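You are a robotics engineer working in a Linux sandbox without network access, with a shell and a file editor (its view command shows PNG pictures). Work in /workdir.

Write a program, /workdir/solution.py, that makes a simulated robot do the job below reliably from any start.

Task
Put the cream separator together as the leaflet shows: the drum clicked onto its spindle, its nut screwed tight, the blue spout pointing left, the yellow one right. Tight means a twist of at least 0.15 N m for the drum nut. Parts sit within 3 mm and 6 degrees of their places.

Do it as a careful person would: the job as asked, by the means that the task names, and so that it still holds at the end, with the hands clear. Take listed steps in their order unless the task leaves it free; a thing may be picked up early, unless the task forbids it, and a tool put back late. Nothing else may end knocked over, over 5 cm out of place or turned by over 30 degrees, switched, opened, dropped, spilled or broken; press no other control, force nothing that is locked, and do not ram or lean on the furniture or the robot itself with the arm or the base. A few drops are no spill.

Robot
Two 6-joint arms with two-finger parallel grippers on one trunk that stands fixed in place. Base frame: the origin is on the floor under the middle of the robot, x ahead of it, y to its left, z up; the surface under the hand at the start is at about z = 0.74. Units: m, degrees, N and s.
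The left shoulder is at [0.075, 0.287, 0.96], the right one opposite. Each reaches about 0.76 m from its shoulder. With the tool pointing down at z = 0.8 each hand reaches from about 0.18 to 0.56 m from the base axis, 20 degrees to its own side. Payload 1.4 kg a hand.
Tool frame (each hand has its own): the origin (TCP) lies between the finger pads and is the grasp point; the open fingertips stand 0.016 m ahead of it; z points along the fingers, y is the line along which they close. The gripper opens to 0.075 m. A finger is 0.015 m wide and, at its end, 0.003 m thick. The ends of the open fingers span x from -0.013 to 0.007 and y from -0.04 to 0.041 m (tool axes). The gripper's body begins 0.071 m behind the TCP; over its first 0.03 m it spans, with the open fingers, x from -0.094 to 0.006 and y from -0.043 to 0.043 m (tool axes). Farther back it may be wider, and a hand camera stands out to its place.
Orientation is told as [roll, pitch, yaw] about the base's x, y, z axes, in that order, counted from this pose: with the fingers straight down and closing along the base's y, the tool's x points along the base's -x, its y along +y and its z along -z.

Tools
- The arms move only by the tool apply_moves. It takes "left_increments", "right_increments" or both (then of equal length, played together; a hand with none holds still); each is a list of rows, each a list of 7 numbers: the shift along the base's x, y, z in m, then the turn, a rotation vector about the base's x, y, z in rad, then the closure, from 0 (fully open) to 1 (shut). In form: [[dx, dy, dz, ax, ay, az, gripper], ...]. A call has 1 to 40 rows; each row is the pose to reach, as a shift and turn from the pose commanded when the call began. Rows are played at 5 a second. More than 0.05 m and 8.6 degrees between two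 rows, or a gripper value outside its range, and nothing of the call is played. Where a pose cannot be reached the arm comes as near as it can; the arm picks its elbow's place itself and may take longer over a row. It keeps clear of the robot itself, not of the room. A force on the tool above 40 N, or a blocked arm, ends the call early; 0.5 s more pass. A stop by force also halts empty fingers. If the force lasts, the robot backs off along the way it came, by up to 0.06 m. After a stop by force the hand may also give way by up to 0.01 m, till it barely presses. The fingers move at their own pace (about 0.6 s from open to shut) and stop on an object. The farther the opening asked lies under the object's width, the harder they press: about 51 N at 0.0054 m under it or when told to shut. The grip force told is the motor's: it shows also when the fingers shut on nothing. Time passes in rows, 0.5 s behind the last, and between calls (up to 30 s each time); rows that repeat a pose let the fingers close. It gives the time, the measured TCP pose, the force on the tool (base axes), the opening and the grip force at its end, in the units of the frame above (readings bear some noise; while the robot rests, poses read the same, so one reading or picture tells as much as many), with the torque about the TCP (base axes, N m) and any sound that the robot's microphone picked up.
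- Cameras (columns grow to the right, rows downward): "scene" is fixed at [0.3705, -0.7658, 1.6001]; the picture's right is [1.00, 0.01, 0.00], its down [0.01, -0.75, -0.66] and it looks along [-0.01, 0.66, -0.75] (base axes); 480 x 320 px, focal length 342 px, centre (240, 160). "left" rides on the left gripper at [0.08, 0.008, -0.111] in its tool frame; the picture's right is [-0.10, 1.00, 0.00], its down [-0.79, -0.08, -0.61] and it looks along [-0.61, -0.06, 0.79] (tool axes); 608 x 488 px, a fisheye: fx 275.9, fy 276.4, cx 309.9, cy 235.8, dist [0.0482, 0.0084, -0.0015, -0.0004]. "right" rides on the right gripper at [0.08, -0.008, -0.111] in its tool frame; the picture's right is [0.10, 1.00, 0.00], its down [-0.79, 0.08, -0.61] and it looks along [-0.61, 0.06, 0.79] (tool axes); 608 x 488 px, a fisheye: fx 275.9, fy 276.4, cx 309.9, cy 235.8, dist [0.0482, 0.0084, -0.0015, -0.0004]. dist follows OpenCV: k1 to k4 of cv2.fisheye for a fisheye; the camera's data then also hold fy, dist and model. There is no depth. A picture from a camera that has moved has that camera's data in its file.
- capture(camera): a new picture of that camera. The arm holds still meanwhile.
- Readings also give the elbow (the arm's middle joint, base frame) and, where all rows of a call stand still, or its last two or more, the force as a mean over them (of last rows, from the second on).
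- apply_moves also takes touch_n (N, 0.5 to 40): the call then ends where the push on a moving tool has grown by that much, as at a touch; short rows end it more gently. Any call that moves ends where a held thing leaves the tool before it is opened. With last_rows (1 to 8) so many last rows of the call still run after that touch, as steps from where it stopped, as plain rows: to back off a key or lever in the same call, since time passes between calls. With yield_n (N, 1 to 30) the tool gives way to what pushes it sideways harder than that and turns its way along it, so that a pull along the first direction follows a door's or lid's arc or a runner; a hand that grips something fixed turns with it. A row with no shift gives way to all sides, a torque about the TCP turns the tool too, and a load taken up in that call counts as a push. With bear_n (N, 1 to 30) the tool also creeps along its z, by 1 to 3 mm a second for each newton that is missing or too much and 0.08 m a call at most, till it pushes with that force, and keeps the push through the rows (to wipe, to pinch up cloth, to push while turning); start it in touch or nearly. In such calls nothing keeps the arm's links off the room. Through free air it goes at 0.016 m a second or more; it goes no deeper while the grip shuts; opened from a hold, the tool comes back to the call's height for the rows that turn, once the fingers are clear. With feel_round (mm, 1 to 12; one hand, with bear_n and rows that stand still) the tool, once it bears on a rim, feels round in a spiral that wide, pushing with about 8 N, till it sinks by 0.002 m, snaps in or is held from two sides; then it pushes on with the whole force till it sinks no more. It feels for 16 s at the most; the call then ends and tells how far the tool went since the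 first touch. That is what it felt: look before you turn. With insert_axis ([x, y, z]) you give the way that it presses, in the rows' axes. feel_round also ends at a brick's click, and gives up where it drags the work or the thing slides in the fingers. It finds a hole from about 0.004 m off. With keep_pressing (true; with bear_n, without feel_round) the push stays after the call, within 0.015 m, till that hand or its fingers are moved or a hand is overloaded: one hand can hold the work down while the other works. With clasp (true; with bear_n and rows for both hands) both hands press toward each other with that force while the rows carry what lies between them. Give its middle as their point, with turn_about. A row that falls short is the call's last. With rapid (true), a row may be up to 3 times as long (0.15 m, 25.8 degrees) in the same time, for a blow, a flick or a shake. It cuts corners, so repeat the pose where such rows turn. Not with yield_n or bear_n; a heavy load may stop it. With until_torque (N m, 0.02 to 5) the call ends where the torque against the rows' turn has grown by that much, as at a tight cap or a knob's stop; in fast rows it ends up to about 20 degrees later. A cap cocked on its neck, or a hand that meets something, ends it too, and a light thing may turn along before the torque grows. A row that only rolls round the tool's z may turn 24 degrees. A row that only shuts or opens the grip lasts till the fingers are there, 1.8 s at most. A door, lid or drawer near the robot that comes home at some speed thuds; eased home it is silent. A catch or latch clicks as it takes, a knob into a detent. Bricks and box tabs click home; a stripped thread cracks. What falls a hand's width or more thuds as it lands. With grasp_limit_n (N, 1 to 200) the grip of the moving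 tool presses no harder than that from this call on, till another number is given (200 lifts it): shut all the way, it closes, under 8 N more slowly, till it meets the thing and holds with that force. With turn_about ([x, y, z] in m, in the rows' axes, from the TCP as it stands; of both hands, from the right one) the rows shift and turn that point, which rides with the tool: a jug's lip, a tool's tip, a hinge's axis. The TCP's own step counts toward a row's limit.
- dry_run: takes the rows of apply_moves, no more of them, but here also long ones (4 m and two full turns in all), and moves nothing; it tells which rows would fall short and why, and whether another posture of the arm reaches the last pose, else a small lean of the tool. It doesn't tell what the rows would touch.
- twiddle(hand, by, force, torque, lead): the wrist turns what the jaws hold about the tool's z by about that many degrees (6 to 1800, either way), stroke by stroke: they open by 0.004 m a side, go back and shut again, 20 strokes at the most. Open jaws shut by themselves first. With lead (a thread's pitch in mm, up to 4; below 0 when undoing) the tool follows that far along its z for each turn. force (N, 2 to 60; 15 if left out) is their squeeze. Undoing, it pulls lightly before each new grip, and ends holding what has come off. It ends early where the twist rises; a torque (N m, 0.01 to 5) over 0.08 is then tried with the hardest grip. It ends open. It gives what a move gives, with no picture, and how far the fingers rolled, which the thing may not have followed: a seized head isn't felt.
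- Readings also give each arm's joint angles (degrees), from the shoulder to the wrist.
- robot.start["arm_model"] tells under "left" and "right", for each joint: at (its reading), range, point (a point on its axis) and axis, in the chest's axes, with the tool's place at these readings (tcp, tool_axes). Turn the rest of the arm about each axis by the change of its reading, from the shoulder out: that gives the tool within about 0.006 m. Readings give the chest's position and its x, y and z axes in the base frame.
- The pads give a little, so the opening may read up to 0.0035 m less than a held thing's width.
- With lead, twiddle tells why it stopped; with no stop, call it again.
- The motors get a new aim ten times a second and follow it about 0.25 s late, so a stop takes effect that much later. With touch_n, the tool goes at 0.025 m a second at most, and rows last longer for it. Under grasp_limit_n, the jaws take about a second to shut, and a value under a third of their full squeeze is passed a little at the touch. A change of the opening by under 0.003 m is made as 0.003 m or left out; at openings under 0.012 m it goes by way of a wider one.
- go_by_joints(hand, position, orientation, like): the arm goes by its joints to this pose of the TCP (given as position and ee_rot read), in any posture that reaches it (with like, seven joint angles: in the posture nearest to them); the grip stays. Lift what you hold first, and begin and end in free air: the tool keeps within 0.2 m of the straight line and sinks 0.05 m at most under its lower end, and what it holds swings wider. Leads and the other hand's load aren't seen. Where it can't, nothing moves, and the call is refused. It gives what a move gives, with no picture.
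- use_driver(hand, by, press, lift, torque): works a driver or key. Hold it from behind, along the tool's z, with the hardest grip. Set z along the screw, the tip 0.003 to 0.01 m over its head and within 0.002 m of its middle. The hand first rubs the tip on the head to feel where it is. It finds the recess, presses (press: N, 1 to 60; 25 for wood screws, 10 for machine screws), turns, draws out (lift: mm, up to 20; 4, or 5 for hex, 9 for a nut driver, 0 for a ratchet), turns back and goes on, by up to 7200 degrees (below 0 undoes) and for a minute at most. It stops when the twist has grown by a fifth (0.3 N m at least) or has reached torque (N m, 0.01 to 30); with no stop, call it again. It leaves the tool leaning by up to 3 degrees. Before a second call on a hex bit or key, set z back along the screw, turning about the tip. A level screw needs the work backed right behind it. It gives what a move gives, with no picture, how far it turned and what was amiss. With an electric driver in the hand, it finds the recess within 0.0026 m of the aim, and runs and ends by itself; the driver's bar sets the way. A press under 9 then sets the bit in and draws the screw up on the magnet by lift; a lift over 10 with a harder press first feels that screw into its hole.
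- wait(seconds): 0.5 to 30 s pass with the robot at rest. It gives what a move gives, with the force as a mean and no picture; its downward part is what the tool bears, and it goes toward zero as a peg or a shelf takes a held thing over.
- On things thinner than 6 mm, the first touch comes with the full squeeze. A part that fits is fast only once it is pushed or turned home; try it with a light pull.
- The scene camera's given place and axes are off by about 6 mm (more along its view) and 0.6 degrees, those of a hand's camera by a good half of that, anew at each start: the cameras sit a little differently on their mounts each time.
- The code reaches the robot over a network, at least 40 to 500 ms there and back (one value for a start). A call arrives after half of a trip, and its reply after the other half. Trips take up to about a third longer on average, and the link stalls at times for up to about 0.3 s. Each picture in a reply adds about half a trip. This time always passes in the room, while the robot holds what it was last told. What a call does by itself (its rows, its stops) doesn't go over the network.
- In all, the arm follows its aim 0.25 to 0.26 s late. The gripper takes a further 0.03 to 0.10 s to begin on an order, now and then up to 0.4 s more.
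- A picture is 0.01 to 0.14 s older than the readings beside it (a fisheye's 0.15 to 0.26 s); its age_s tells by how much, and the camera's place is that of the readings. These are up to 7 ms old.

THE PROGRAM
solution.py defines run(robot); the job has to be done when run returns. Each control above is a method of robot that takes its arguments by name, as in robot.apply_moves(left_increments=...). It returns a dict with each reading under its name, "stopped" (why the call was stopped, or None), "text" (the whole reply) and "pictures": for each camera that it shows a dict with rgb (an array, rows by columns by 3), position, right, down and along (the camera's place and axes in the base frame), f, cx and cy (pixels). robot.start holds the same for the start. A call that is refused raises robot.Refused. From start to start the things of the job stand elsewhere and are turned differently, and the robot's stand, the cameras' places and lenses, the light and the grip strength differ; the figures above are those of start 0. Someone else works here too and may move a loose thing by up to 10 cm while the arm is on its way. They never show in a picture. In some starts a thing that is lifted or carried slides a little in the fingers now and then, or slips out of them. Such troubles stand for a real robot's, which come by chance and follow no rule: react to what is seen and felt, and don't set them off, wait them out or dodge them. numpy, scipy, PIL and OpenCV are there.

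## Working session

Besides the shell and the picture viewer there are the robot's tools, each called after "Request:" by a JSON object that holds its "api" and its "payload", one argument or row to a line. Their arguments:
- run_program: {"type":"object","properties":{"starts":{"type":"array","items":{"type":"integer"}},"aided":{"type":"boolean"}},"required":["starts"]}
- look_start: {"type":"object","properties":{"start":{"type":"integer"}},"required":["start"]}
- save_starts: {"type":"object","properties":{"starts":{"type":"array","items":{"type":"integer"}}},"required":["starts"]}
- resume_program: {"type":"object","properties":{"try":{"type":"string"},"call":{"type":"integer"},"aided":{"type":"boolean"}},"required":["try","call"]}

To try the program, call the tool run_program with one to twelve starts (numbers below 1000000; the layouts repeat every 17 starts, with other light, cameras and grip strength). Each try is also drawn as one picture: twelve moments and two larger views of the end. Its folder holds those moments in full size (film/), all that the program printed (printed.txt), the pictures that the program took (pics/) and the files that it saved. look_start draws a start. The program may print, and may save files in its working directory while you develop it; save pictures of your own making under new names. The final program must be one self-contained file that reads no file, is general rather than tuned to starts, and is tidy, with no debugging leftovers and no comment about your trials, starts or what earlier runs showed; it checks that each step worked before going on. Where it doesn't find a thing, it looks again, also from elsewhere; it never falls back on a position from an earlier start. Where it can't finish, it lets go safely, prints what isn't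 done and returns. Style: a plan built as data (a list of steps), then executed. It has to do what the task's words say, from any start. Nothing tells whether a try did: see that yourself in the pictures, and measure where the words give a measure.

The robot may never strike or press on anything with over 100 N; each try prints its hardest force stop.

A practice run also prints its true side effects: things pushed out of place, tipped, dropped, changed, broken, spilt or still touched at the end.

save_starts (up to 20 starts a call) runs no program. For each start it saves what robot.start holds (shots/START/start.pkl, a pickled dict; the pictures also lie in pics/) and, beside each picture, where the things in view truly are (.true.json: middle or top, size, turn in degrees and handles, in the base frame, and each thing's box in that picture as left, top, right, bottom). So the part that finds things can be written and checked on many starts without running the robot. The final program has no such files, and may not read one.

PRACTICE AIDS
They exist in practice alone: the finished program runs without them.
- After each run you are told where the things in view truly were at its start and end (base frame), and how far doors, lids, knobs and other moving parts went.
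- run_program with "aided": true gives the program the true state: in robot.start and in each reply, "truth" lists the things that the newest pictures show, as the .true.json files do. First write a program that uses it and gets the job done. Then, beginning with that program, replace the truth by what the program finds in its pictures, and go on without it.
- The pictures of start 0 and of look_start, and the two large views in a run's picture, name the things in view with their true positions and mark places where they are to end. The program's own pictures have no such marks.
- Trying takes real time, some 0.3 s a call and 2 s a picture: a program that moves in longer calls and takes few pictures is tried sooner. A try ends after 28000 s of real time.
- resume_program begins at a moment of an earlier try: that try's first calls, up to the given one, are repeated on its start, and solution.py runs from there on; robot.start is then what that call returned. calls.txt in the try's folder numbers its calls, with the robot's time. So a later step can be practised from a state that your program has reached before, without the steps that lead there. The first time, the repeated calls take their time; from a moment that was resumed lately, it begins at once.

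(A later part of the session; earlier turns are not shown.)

View /workdir/v/a.png

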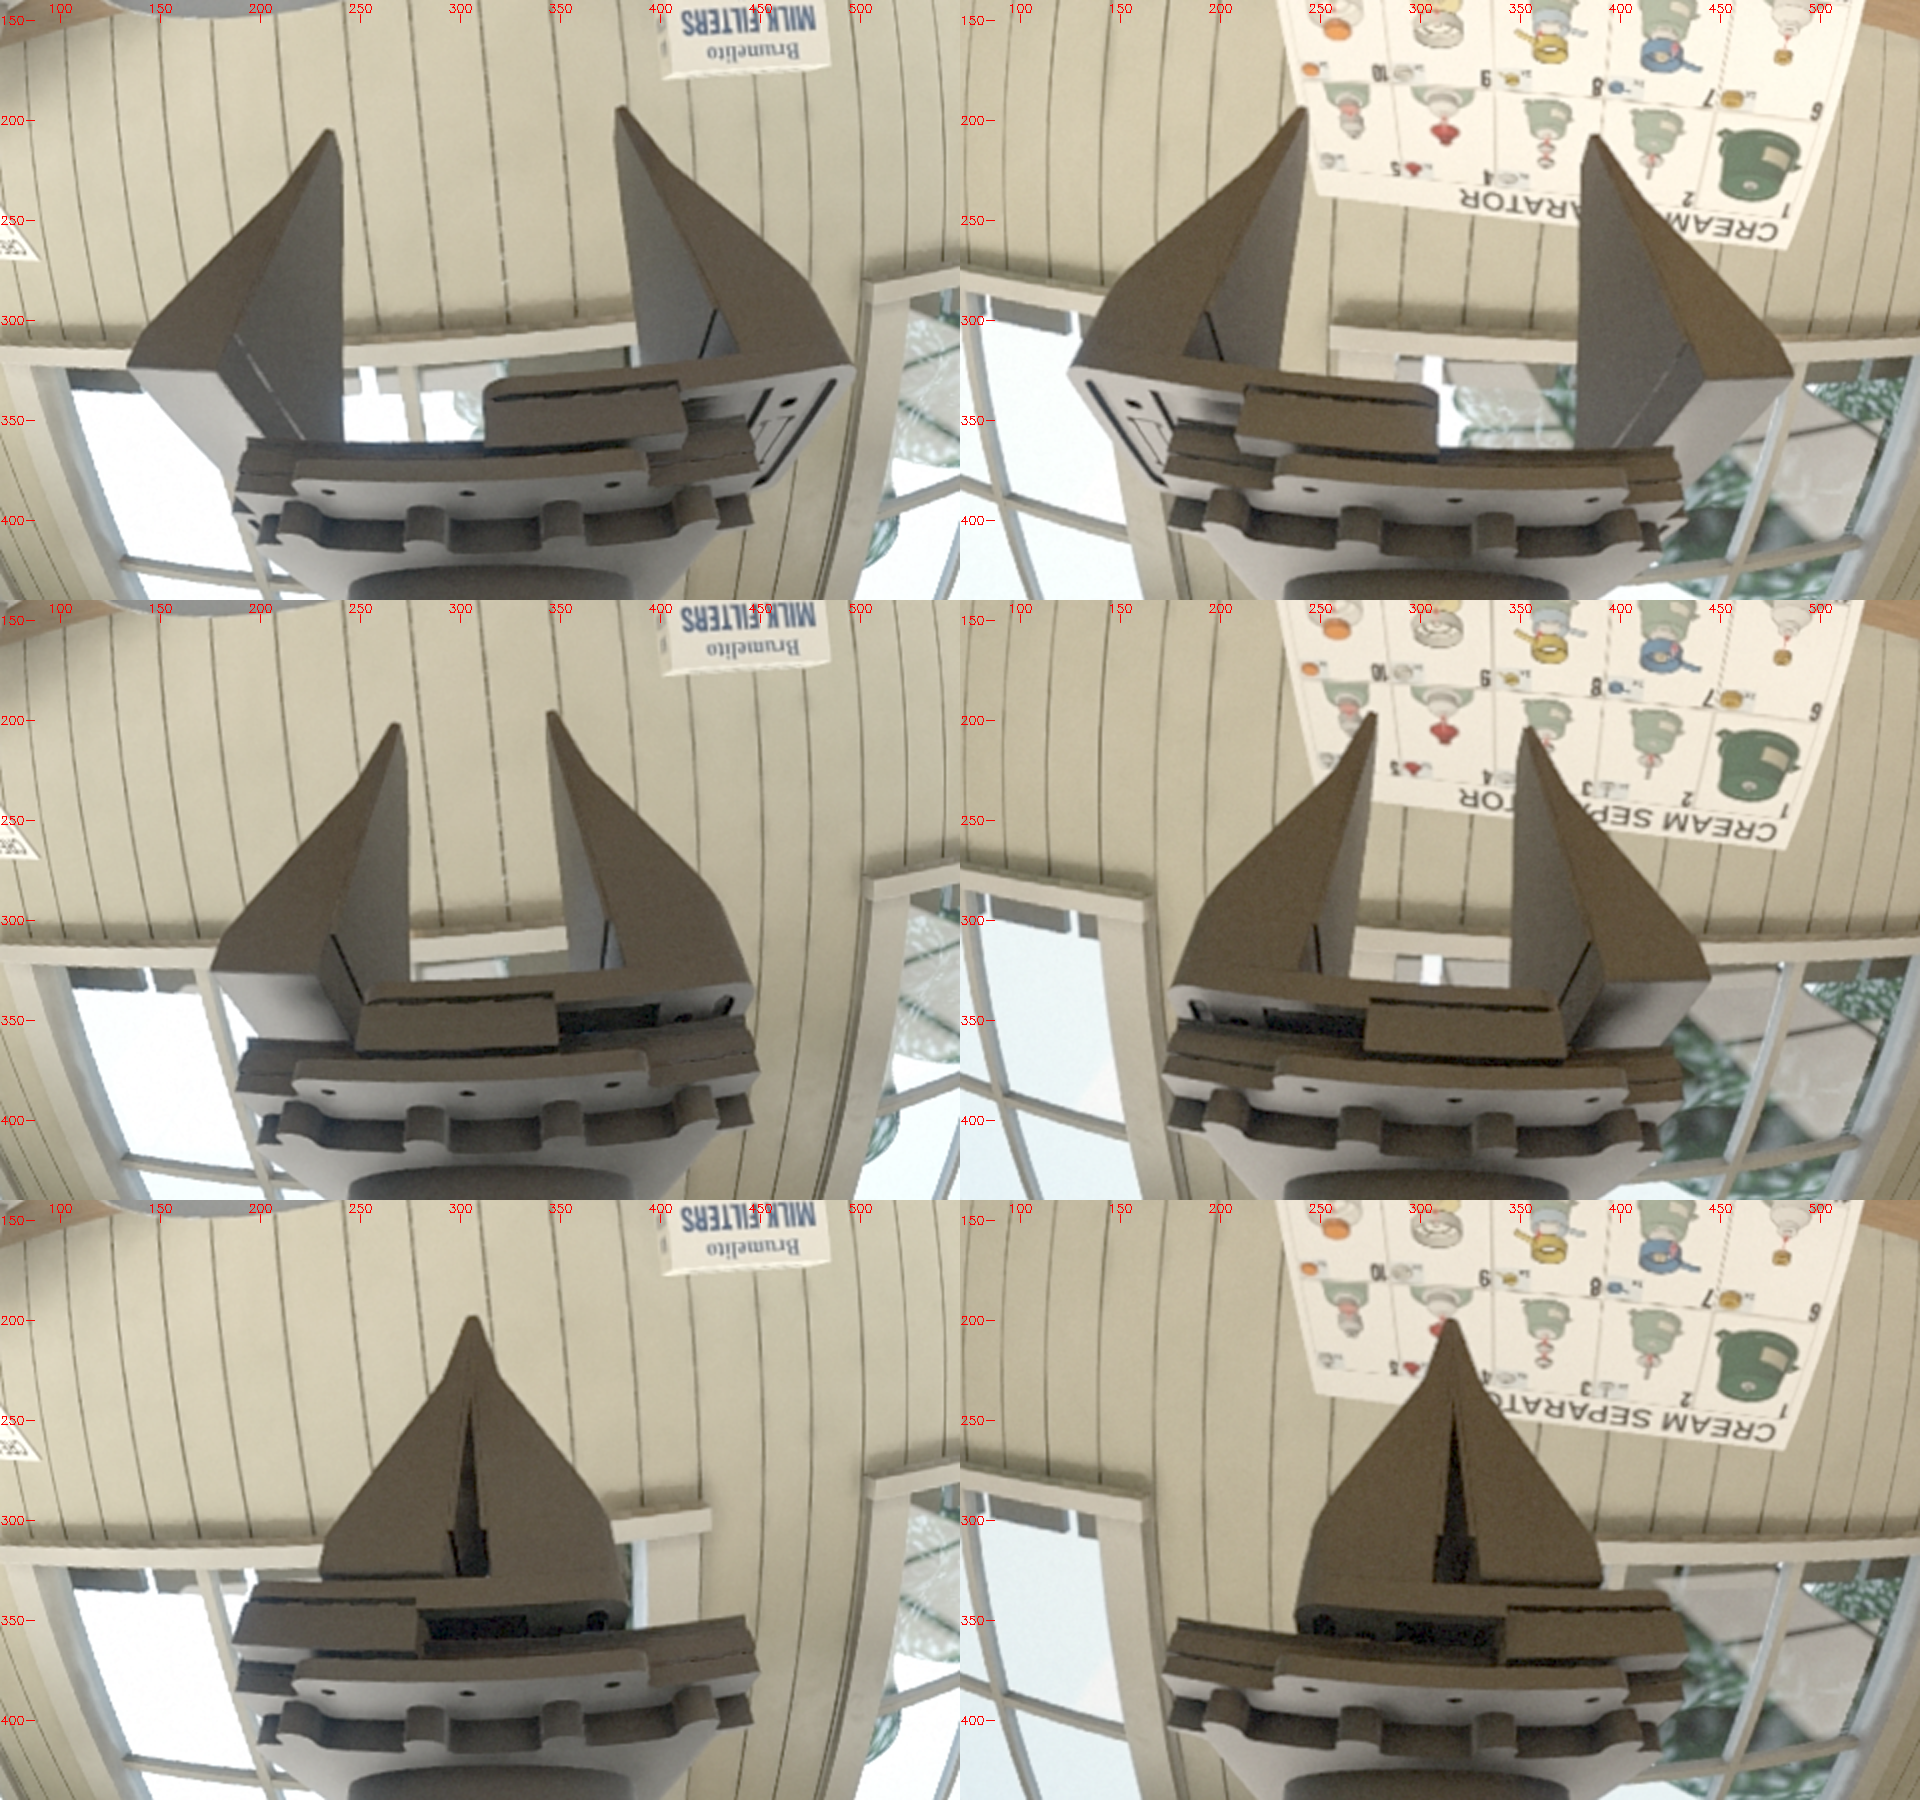

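```bash
cd /workdir && ls -la && cat arm.py && cat hdr.py && cat exp1.py
```

```text
total 512
drwxr-xr-x  7 agent agent   4096 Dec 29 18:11 .
drwxr-xr-x 22 root  root    4096 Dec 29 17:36 ..
-rw-r--r--  1 agent agent   2054 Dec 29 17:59 arm.py
-rw-r--r--  1 agent agent   1354 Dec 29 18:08 ba0.py
-rw-r--r--  1 agent agent   4838 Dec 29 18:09 ba1.py
-rw-r--r--  1 agent agent    819 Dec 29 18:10 ba2.py
-rw-r--r--  1 agent agent   1656 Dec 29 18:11 ba3.py
-rw-r--r--  1 agent agent  22432 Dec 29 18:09 ba_a.pkl
-rw-r--r--  1 agent agent  22472 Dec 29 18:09 ba_b.pkl
-rw-r--r--  1 agent agent  22519 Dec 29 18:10 ba_c.pkl
-rw-r--r--  1 agent agent  22625 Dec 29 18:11 ba_d.pkl
-rw-r--r--  1 agent agent    870 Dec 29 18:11 cal0.py
-rw-r--r--  1 agent agent   2254 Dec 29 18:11 cal1.py
-rw-r--r--  1 agent agent 312292 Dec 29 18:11 cams0.pkl
-rw-r--r--  1 agent agent   2828 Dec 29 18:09 ev.py
-rw-r--r--  1 agent agent   1498 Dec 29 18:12 exp1.py
-rw-r--r--  1 agent agent   1578 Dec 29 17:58 fitk.py
-rw-r--r--  1 agent agent   2074 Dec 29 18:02 hdr.py
-rw-r--r--  1 agent agent   1281 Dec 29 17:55 kin.py
-rw-r--r--  1 agent agent    618 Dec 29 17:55 mont.py
drwxr-xr-x  2 agent agent   4096 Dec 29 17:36 pics
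drwxr-xr-x  8 agent agent   4096 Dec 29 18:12 runs
-rw-r--r--  1 agent agent   1308 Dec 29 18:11 shapes0.py
drwxr-xr-x 19 agent agent   4096 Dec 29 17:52 shots
-rw-r--r--  1 agent agent   5626 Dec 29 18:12 solution.py
drwxr-xr-x  3 agent agent   4096 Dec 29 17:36 start0
drwxr-xr-x  2 agent agent   4096 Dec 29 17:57 v
-rw-r--r--  1 agent agent   5482 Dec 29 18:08 vis.py
-rw-r--r--  1 agent agent    743 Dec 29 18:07 zoom.py
import numpy as np
from scipy.spatial.transform import Rotation as Rot
DOWN=np.diag([-1.,1,-1])
SIDE={'left':1,'right':-1}
LO=np.radians([-148,-88,2,-88,2,-118]); HI=np.radians([173,118,175,88,178,118])
def Rz(a): c,s=np.cos(a),np.sin(a); return np.array([[c,-s,0],[s,c,0],[0,0,1]])
def Ry(a): c,s=np.cos(a),np.sin(a); return np.array([[c,0,s],[0,1,0],[-s,0,c]])
def Rx(a): c,s=np.cos(a),np.sin(a); return np.array([[1,0,0],[0,c,-s],[0,s,c]])
def rot_of(rpy): return Rot.from_euler('xyz',rpy,degrees=True).as_matrix()@DOWN
def chain(h,q):
    s=SIDE[h]; P=[];A=[]
    R=Rz(-s*q[0]); p=np.array([0.06,0.3*s,0.96]); P.append(p); A.append(np.array([0,0,-s*1.]))
    p=p+R@[0.02,0,0]; P.append(p); A.append(R[:,1])
    R=R@Ry(q[1]); p=p+R@[0,0,0.264]; P.append(p); A.append(R[:,1])
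    R=R@Ry(q[2]); p=p+R@[-0.06,0,0.245]; P.append(p); A.append(R[:,1])
    R=R@Ry(q[3]); p=p+R@[0,0,0.074]; P.append(p); A.append(-s*R[:,0])
    R=R@Rx(-s*(q[4]-np.pi/2)); P.append(p); A.append(-s*R[:,2])
    R=R@Rz(-s*q[5])
    return p+R@[0.044,0,0.1663],R,np.array(P),np.array(A)
def fk(h,q): return chain(h,q)[:2]
def jac(h,q):
    p,R,P,A=chain(h,q); return np.vstack([np.cross(A,p-P).T,A.T])
def ik(h,p,R):
    s=SIDE[h]; w=p-R@[0.044,0,0.1663]-[0.06,0.3*s,0.96]
    yaw=np.arctan2(w[1],w[0]); M=Rz(-yaw)@R; z=M[:,2]
    pitch=np.arctan2(z[0],z[2])%(2*np.pi); b=-np.arcsin(np.clip(z[1],-1,1))
    N=Rx(-b)@Ry(-pitch)@M; roll=np.arctan2(N[1,0],N[0,0])
    r=np.hypot(w[0],w[1])-0.02-0.074*np.sin(pitch); v=w[2]-0.074*np.cos(pitch)
    a,c=0.264,np.hypot(0.245,0.06); k=(r*r+v*v-a*a-c*c)/(2*a*c)
    if abs(k)>=1: return None
    e=np.arccos(k); sh=np.arctan2(r,v)-np.arctan2(c*np.sin(e),a+c*np.cos(e)); el=e+np.arctan2(0.06,0.245)
    return np.array([-s*yaw,sh,el,pitch-sh-el,np.pi/2-s*b,-s*roll])
def margin(h,p,R):
    q=ik(h,np.array(p),R)
    if q is None: return -99
    lo=LO.copy(); lo[2]=np.radians(14)
    return np.degrees(min((q-lo).min(),(HI-q).min()))
def ori(yaw,pitch=0,roll=0): return Rz(np.radians(yaw))@Ry(-np.radians(pitch))@Rx(np.radians(roll))@DOWN
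import pickle
KNOWN=('t:','left_','right_','chest','left joints','right joints')
def notes(r): return ' | '.join(l for l in r['text'].split('\n') if not l.startswith(KNOWN))
class Rig:
    def __init__(s,robot):
        s.r=robot; st=robot.start; s.last=st; s.log=[]; s.g={'left':0,'right':0}
        s.cmd={h:s.pose(h) for h in SIDE}
    def pose(s,h): return [np.array(s.last[h+'_position']),rot_of(s.last[h+'_ee_rot'])]
    def rec(s,kind,h,r,**kw):
        d={k:v for k,v in r.items() if k not in('pictures',)}
        s.log.append(dict(kind=kind,h=h,cmd=[x.copy() for x in s.cmd[h]],r=d,**kw))
    def play(s,h,poses,hold=2,**kw):
        p0,Ra=s.cmd[h]
        for p,R in poses: assert margin(h,p,R)>0.5,(h,p,margin(h,p,R))
        rows=[list(p-p0)+list(Rot.from_matrix(R@Ra.T).as_rotvec())+[s.g[h]] for p,R in poses]
        rows+=[rows[-1]]*hold
        r=s.r.apply_moves(**{h+'_increments':rows},**kw); s.cmd[h]=list(poses[-1]); s.last=r
        s.rec('move',h,r)
        if notes(r): print('NOTE',r['t'],notes(r))
        if 'measured one' in r['text']: s.cmd[h]=s.pose(h)
        elif np.linalg.norm(s.pose(h)[0]-s.cmd[h][0])>0.035: s.save(); raise RuntimeError('off')
        return r
    def go(s,h,p,R,g=None,step=0.02,hold=2,**kw):
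        if g is not None: s.g[h]=g
        p0,Ra=s.cmd[h]; d=np.array(p)-p0; w=Rot.from_matrix(R@Ra.T).as_rotvec()
        n=int(max(np.linalg.norm(d)/step,np.linalg.norm(w)/0.13))+1
        return s.play(h,[(p0+d*(i+1)/n,Rot.from_rotvec(w*(i+1)/n).as_matrix()@Ra) for i in range(n)],hold,**kw)
    def goj(s,h,p,R,hold=2):
        q0=ik(h,*s.cmd[h]); q1=ik(h,np.array(p),R)
        for n in range(1,38):
            P=[fk(h,q0+(q1-q0)*i/n) for i in range(n+1)]
            if all(np.linalg.norm(a[0]-b[0])<0.04 and Rot.from_matrix(a[1]@b[1].T).magnitude()<0.13 for a,b in zip(P,P[1:])): break
        return s.play(h,P[1:],hold)
    def cap(s,h):
        r=s.r.capture(camera=h); s.rec('cap',h,s.last,pic=r['pictures'][h],truth=r.get('truth')); return r['pictures'][h]
    def save(s): pickle.dump(s.log,open('log.pkl','wb'))
import os,time
def run(robot):
    G=Rig(robot)
    print(os.getcwd(),os.path.exists('/workdir/arm.py'),os.cpu_count())
    t=time.time(); a=np.random.rand(600,600); [a@a for _ in range(10)]; print(time.time()-t)
    G.goj('right',[0.25,-0.5,1.03],ori(-45,15))
    h='left'
    G.goj(h,[0.40,0.1,0.92],ori(-30,10))
    for i in range(3):
        G.cap(h); r=robot.wait(seconds=[0.5,2,5][i]); G.last=r; G.rec('wait',h,r)
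    G.cap(h)
    q=ik(h,*G.cmd[h]); sg=np.array([1,1,1,-1,1,1])
    for d in (1,-1):
        for i in range(36):
            q=q+d*sg*np.radians(0.08 if d>0 else 0.1); G.play(h,[fk(h,q)],hold=0); G.log[-1]['tag']='tiny'
    rng=np.random.default_rng(0); band=np.radians([.35,.9,.85,.95,.6,.55]); q0=q.copy()
    for n,a0,a1 in [(12,1.6,0.5),(24,1.6,0.6),(12,2.5,0.8)]:
      for i in range(6):
        q=q0+np.radians(rng.normal(size=6)*0.4)
        G.play(h,[fk(h,q+sg*band*a*(-1)**k) for k,a in enumerate(np.linspace(a0,a1,n))]+[fk(h,q)],hold=1); G.log[-1]['tag']=f'dither{n}{a0}'
    for n in (2,6,20):
      for i in range(8):
        q1=q0+np.radians(rng.normal(size=6)*0.4); qa=q1-sg*np.radians(2.5)
        G.play(h,[fk(h,qa)],hold=1)
        G.play(h,[fk(h,qa+(q1-qa)*(k+1)/n) for k in range(n)],hold=1); G.log[-1]['tag']=f'ramp{n}'
    for h in SIDE:
        G.goj(h,[0.45,0.35*SIDE[h],0.95],ori(0,60))
        for g in (0,0.25,0.5,0.75,1,0):
            G.g[h]=g; G.play(h,[G.cmd[h]],hold=4); G.cap(h); print(g,G.last[h+'_width'],G.last[h+'_grip_force'])
    G.save()
```

```bash
cd /workdir && cat vis.py && cat shapes0.py && cat cal1.py
```

```text
import numpy as np, cv2
from scipy.spatial.transform import Rotation as Rot
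def unit(v): return v/np.maximum(np.linalg.norm(v,axis=-1,keepdims=True),1e-12)
def expm(w): return cv2.Rodrigues(np.asarray(w,float))[0]
class Shape:
    def __init__(s,pts,skip=()):
        s.P=np.array(pts,float)/1000; s.skip=set(skip); s.update()
    def update(s):
        s.D=np.roll(s.P,-1,0)-s.P; s.L=np.linalg.norm(s.D,axis=1); s.N=np.stack([s.D[:,1],-s.D[:,0]],1)/s.L[:,None]
        s.C=(s.N*s.P).sum(1); s.radius=s.P[:,0].max(); s.height=s.P[:,1].max()
    def hides(s,X,eye):
        d=eye-X; dist=np.linalg.norm(d,axis=1,keepdims=True); d=d/dist
        a,b=s.N[:,0],s.N[:,1]; e=s.C-b*X[:,2:]; g=-b*d[:,2:]
        pp=(X[:,:2]**2).sum(1,keepdims=True); dd=(d[:,:2]**2).sum(1,keepdims=True); pd=(X[:,:2]*d[:,:2]).sum(1,keepdims=True)
        A=a*a*dd-g*g; B=a*a*pd-e*g; q=e*e*dd-2*e*g*pd+g*g*pp-a*a*(pp*dd-pd*pd)
        A=np.where(np.abs(A)<1e-12,1e-12,A); root=np.abs(a)*np.sqrt(np.maximum(q,0)); hit=np.zeros(len(X),bool)
        for t in ((-B+root)/A,(-B-root)/A):
            r=np.sqrt(np.maximum(pp+2*t*pd+t*t*dd,0))-s.P[:,0]; z=X[:,2:]+t*d[:,2:]-s.P[:,1]
            u=(r*s.D[:,0]+z*s.D[:,1])/s.L**2
            hit|=((q>=0)&(t>8e-4)&(t<dist)&(u>=0)&(u<=1)&(np.abs(a*r+b*z)<1e-5)).any(1)
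        return hit
    def edges(s,eye,step):
        """points, tangents, (vertex a, vertex b, share) of the edges seen from eye"""
        X=[];T=[];I=[]; az=np.arctan2(eye[1],eye[0]); rho=np.hypot(*eye[:2]); n=len(s.P)
        for i,(r,z) in enumerate(s.P):
            if r>0 and i not in s.skip:
                m=max(12,int(2*np.pi*r/step)); a=az+(np.arange(m)+.5)*2*np.pi/m; c,sn=np.cos(a),np.sin(a)
                X.append(np.stack([r*c,r*sn,np.full(m,z)],1)); T.append(np.stack([-sn,c,0*c],1)); I.append(np.tile([i,i,0],(m,1)))
            nr,nz=s.N[i]
            if nr>0.05 and s.L[i]>0.003:
                k=(s.C[i]-nz*eye[2])/(nr*max(rho,1e-6))
                if abs(k)<0.98:
                    m=max(1,int(s.L[i]/step)); u=(np.arange(m)+.5)/m; Q=s.P[i]+u[:,None]*s.D[i]
                    for a in (az+np.arccos(k),az-np.arccos(k)):
                        M=np.array([[np.cos(a),np.sin(a),0],[0,0,1]]); X.append(Q@M); T.append(np.tile(s.D[i]/s.L[i]@M,(m,1))); I.append(np.stack([np.full(m,i),np.full(m,(i+1)%n),u],1))
        X,T,I=map(np.vstack,(X,T,I)); k=~s.hides(X,eye)
        return X[k],T[k],I[k]
class Pic:
    def __init__(s,p):
        s.rgb=p['rgb']; s.K=np.array([p['f'],p['fy'],p['cx'],p['cy']],float); s.k=np.array(p['dist'],float)
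        s.R0=Rot.from_matrix(np.array([p['right'],p['down'],p['along']]).T).as_matrix(); s.p0=np.array(p['position']); s.R=s.R0.copy(); s.p=s.p0.copy()
        s.im=cv2.GaussianBlur(np.sqrt(s.rgb.astype(np.float32)+8),(0,0),0.6)
        v,u=np.mgrid[:s.rgb.shape[0],:s.rgb.shape[1]]
        s.mask=(np.hypot(u-310,v-236)<315)&(v>3)&(u>3)&(u<604)
    def pix(s,c):
        r=np.hypot(c[...,0],c[...,1]); t=np.arctan2(r,c[...,2]); t2=t*t; k=s.k
        f=t*(1+t2*(k[0]+t2*(k[1]+t2*(k[2]+t2*k[3]))))/np.maximum(r,1e-9)
        return c[...,:2]*f[...,None]*s.K[:2]+s.K[2:]
    def proj(s,X): return s.pix((X-s.p)@s.R)
    def ray(s,uv):
        x=(np.array(uv,float)-s.K[2:])/s.K[:2]; td=np.linalg.norm(x,axis=-1); t=td.copy(); k=s.k
        for _ in range(8): t2=t*t; t=td/(1+t2*(k[0]+t2*(k[1]+t2*(k[2]+t2*k[3]))))
        return np.concatenate([x*(np.sin(t)/np.maximum(td,1e-9))[...,None],np.cos(t)[...,None]],-1)
    def onz(s,uv,z):
        d=s.ray(uv)@s.R.T; return s.p+d*((z-s.p[2])/d[...,2])[...,None]
    def ok(s,uv):
        u=np.clip(np.rint(uv[...,0]).astype(int),0,607); v=np.clip(np.rint(uv[...,1]).astype(int),0,487); return s.mask[v,u]
    def strength(s,uv,n,half):
        """edge strength along the normals, in steps of half a pixel"""
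        o=np.arange(-2*half-1,2*half+2)*0.5; m=(uv[:,None]+o[:,None]*n[:,None]).astype(np.float32); t=np.stack([-n[:,1],n[:,0]],1)[:,None].astype(np.float32)
        v=sum(cv2.remap(s.im,m+k*t,None,cv2.INTER_LINEAR) for k in (-1,0,1))/3
        return o[1:-1],np.linalg.norm(v[:,2:]-v[:,:-2],axis=2)
    def match(s,uv,n,half):
        o,g=s.strength(uv,n,half+1); peak=(g[:,1:-1]>=g[:,:-2])&(g[:,1:-1]>g[:,2:])&(np.abs(o[1:-1])<=half)
        sc=peak*np.sqrt(np.maximum(g[:,1:-1]-0.12,0))*np.exp(-0.5*(o[1:-1]/(0.6*half))**2); j=sc.argmax(1)+1; i=np.arange(len(uv))
        a,b,c=g[i,j-1],g[i,j],g[i,j+1]
        return o[j]+0.25*(c-a)/np.maximum(2*b-a-c,1e-6),np.where(sc.max(1)>0,b/(b+0.5),0)
def outline(pic,things,key,step_px=4):
    sh,p,R=things[key]; step=step_px*np.linalg.norm(p+R[:,2]*sh.height/2-pic.p)/pic.K[0]
    Xl,T,I=sh.edges((pic.p-p)@R,step); X=Xl@R.T+p; T=T@R.T; uv=pic.proj(X); k=pic.ok(uv)
    for k2,(s2,p2,R2) in things.items():
        if k2!=key and k.any():
            c=p2+R2[:,2]*s2.height/2-pic.p; d=unit(X-pic.p); near=k&(np.linalg.norm(np.cross(d,c),axis=1)<np.hypot(s2.radius,s2.height/2))
            if near.any(): k[near]=~s2.hides((X[near]-p2)@R2,(pic.p-p2)@R2)
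    t=unit(pic.proj(X+T*1e-4)-uv); n=np.stack([t[:,1],-t[:,0]],1)
    return X[k],uv[k],n[k],I[k],Xl[k]
def draw(pic,things,scale=2,rows=380):
    im=cv2.resize(np.ascontiguousarray(pic.rgb[:rows,:,::-1]),None,fx=scale,fy=scale,interpolation=cv2.INTER_CUBIC)
    for key in things:
        for u,v in outline(pic,things,key,3)[1]: cv2.circle(im,(int(round((u+.5)*scale-.5)),int(round((v+.5)*scale-.5))),0 if scale<3 else 1,(255,0,255),-1)
    return cv2.rotate(im,cv2.ROTATE_180)
from vis import *
S={
'base':Shape([(0,0),(74,0),(74,6.4),(66,10),(58,93),(52,93),(52,85),(14,85),(14,89),(5.2,89),(5.2,97.6),(3.5,99.3),(0,99.3)],skip=(7,9)),
'drum bottom':Shape([(0,12),(5.5,12),(5.5,0),(30,0),(30,12),(36,12),(36,16),(12,16),(12,32),(7,32),(7,74),(5,74),(5,86),(3.5,88),(0,88)],skip=(1,4,7,9,11)),
'cone disc':Shape([(27,0),(28,0),(28,1.7),(14,18.2),(7.5,18.2),(7.5,16),(13,16)],skip=(0,5,6)),
'top disc':Shape([(27,0),(28,0),(28,1.7),(14,18),(12,18),(12,30),(7.5,30),(7.5,16),(13,16)],skip=(0,4,7,8)),
'drum hood':Shape([(31,0),(33,0),(33,30),(17,48),(17,58),(7,58),(7,55),(14,55),(14,47),(31,27)],skip=(0,6,7,8,9)),
'drum nut':Shape([(5.5,0),(15,0),(15,13),(5.5,13)],skip=(0,)),
'skim spout':Shape([(38,5),(55,5),(55,50),(52,50),(52,8),(41,8),(41,22),(38,22)],skip=(4,5)),
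'cream spout':Shape([(24,26),(42,5),(55,5),(55,50),(52,50),(52,8),(43,8),(27,26),(27,29),(24,29)],skip=(0,1,5,6,7)),
'float chamber':Shape([(7,5),(55,5),(55,36),(52,36),(52,8),(32.5,8),(32.5,14),(29.5,14),(29.5,8),(7,8)],skip=(0,4,5,8)),
'milk float':Shape([(0,0),(28,0),(28,14),(0,16)]),
'milk tank':Shape([(0,0),(50,0),(50,8),(85,34),(85,100),(82,100),(82,36),(49,11),(12,11),(12,26),(8,26),(8,5),(0,5)],skip=(1,2,8,11)),
'tank stopper':Shape([(0,0),(5.5,0),(5.5,96),(10.5,96),(10.5,120),(0,122)],skip=(1,2)),
}
import pickle,sys
from arm import *
from scipy.optimize import least_squares
np.set_printoptions(suppress=True,linewidth=200,precision=2)
D=pickle.load(open('cams0.pkl','rb'))
def grav(h,q):
    p,R,P,A=chain(h,q); pts=[(P[1]+P[2])/2,(P[2]+P[3])/2,P[3],P[4],P[4]+R@[0,0,0.07]]; m=[1.2,0.9,0.4,0.4,0.6]; first=[1,2,3,4,5]
    return np.array([sum(mm*A[j]@np.cross(x-P[j],[0,0,-9.81]) for x,mm,f in zip(pts,m,first) if f>=j) for j in range(6)])
for h in SIDE:
    E=[d for d in D if d['h']==h]
    cp=np.mean([d['tR'].T@(d['p0']-d['tp']) for d in E],0); cR=Rot.from_matrix([d['tR'].T@d['R0'] for d in E]).mean().as_matrix()
    for d in E:
        R=d['R0']@cR.T; d['q']=ik(h,d['p0']-R@cp,R); d['q2']=ik(h,d['tp'],d['tR']); d['qc']=ik(h,*d['cmd']); d['g']=grav(h,d['q']); d['W']=np.linalg.cholesky(np.linalg.inv(d['cov']+np.diag([3e-4]*3+[1e-3]*3)**2)).T
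    print('q diff',np.degrees(np.std([d['q']-d['q2'] for d in E],0)))
    for name,mask in [('offsets+mount',[1,1,0,0,0]),('+flex',[1,1,1,0,0]),('+flex+base',[1,1,1,1,0]),('+flex+lash',[1,1,1,0,1]),('all',[1,1,1,1,1])]:
        sig=np.r_[[.03]*6,[.003]*3+[.005]*3,[.01]*6,[.003]*3+[.005]*3,[.5]*6]*np.repeat(mask,6)
        def err(x):
            x=x*sig; out=[]
            for d in E:
                p,R=fk(h,d['q']+x[:6]+x[12:18]*d['g']+x[24:30]*(d['qc']-d['q'])); p=p+R@(cp+x[6:9]); R=R@Rot.from_rotvec(x[9:12]).as_matrix()@cR
                B=Rot.from_rotvec(x[21:24]).as_matrix(); o=np.array([0.06,0.3*SIDE[h],0.9]); p=B@(p-o)+o+x[18:21]; R=B@R
                out.append(np.r_[d['p']-p,Rot.from_matrix(d['R']@R.T).as_rotvec()])
            return np.array(out)
        r=least_squares(lambda x:np.r_[np.concatenate([d['W']@e for d,e in zip(E,err(x))]),x],np.zeros(30),loss='soft_l1'); e=err(r.x)*np.r_[[1000]*3,[57.3]*3]; x=r.x*sig
        print(h,name,round(r.cost),'mad',np.median(np.abs(e),0)*1.48); print('    off',np.degrees(x[:6]),'mount',x[6:9]*1000,np.degrees(x[9:12]),'flex',np.degrees(x[12:18]),'base',x[18:21]*1000,np.degrees(x[21:24]),'lash',x[24:])
        if name=='+flex':
            for d,ee in list(zip(E,e))[:22]: print('       ',ee,np.degrees(np.linalg.solve(jac(h,d['q']),np.r_[ee[:3]/1000+np.cross(ee[3:]/57.3,d['tp']-d['p']),ee[3:]/57.3])),np.degrees(d['qc']-d['q']))
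```

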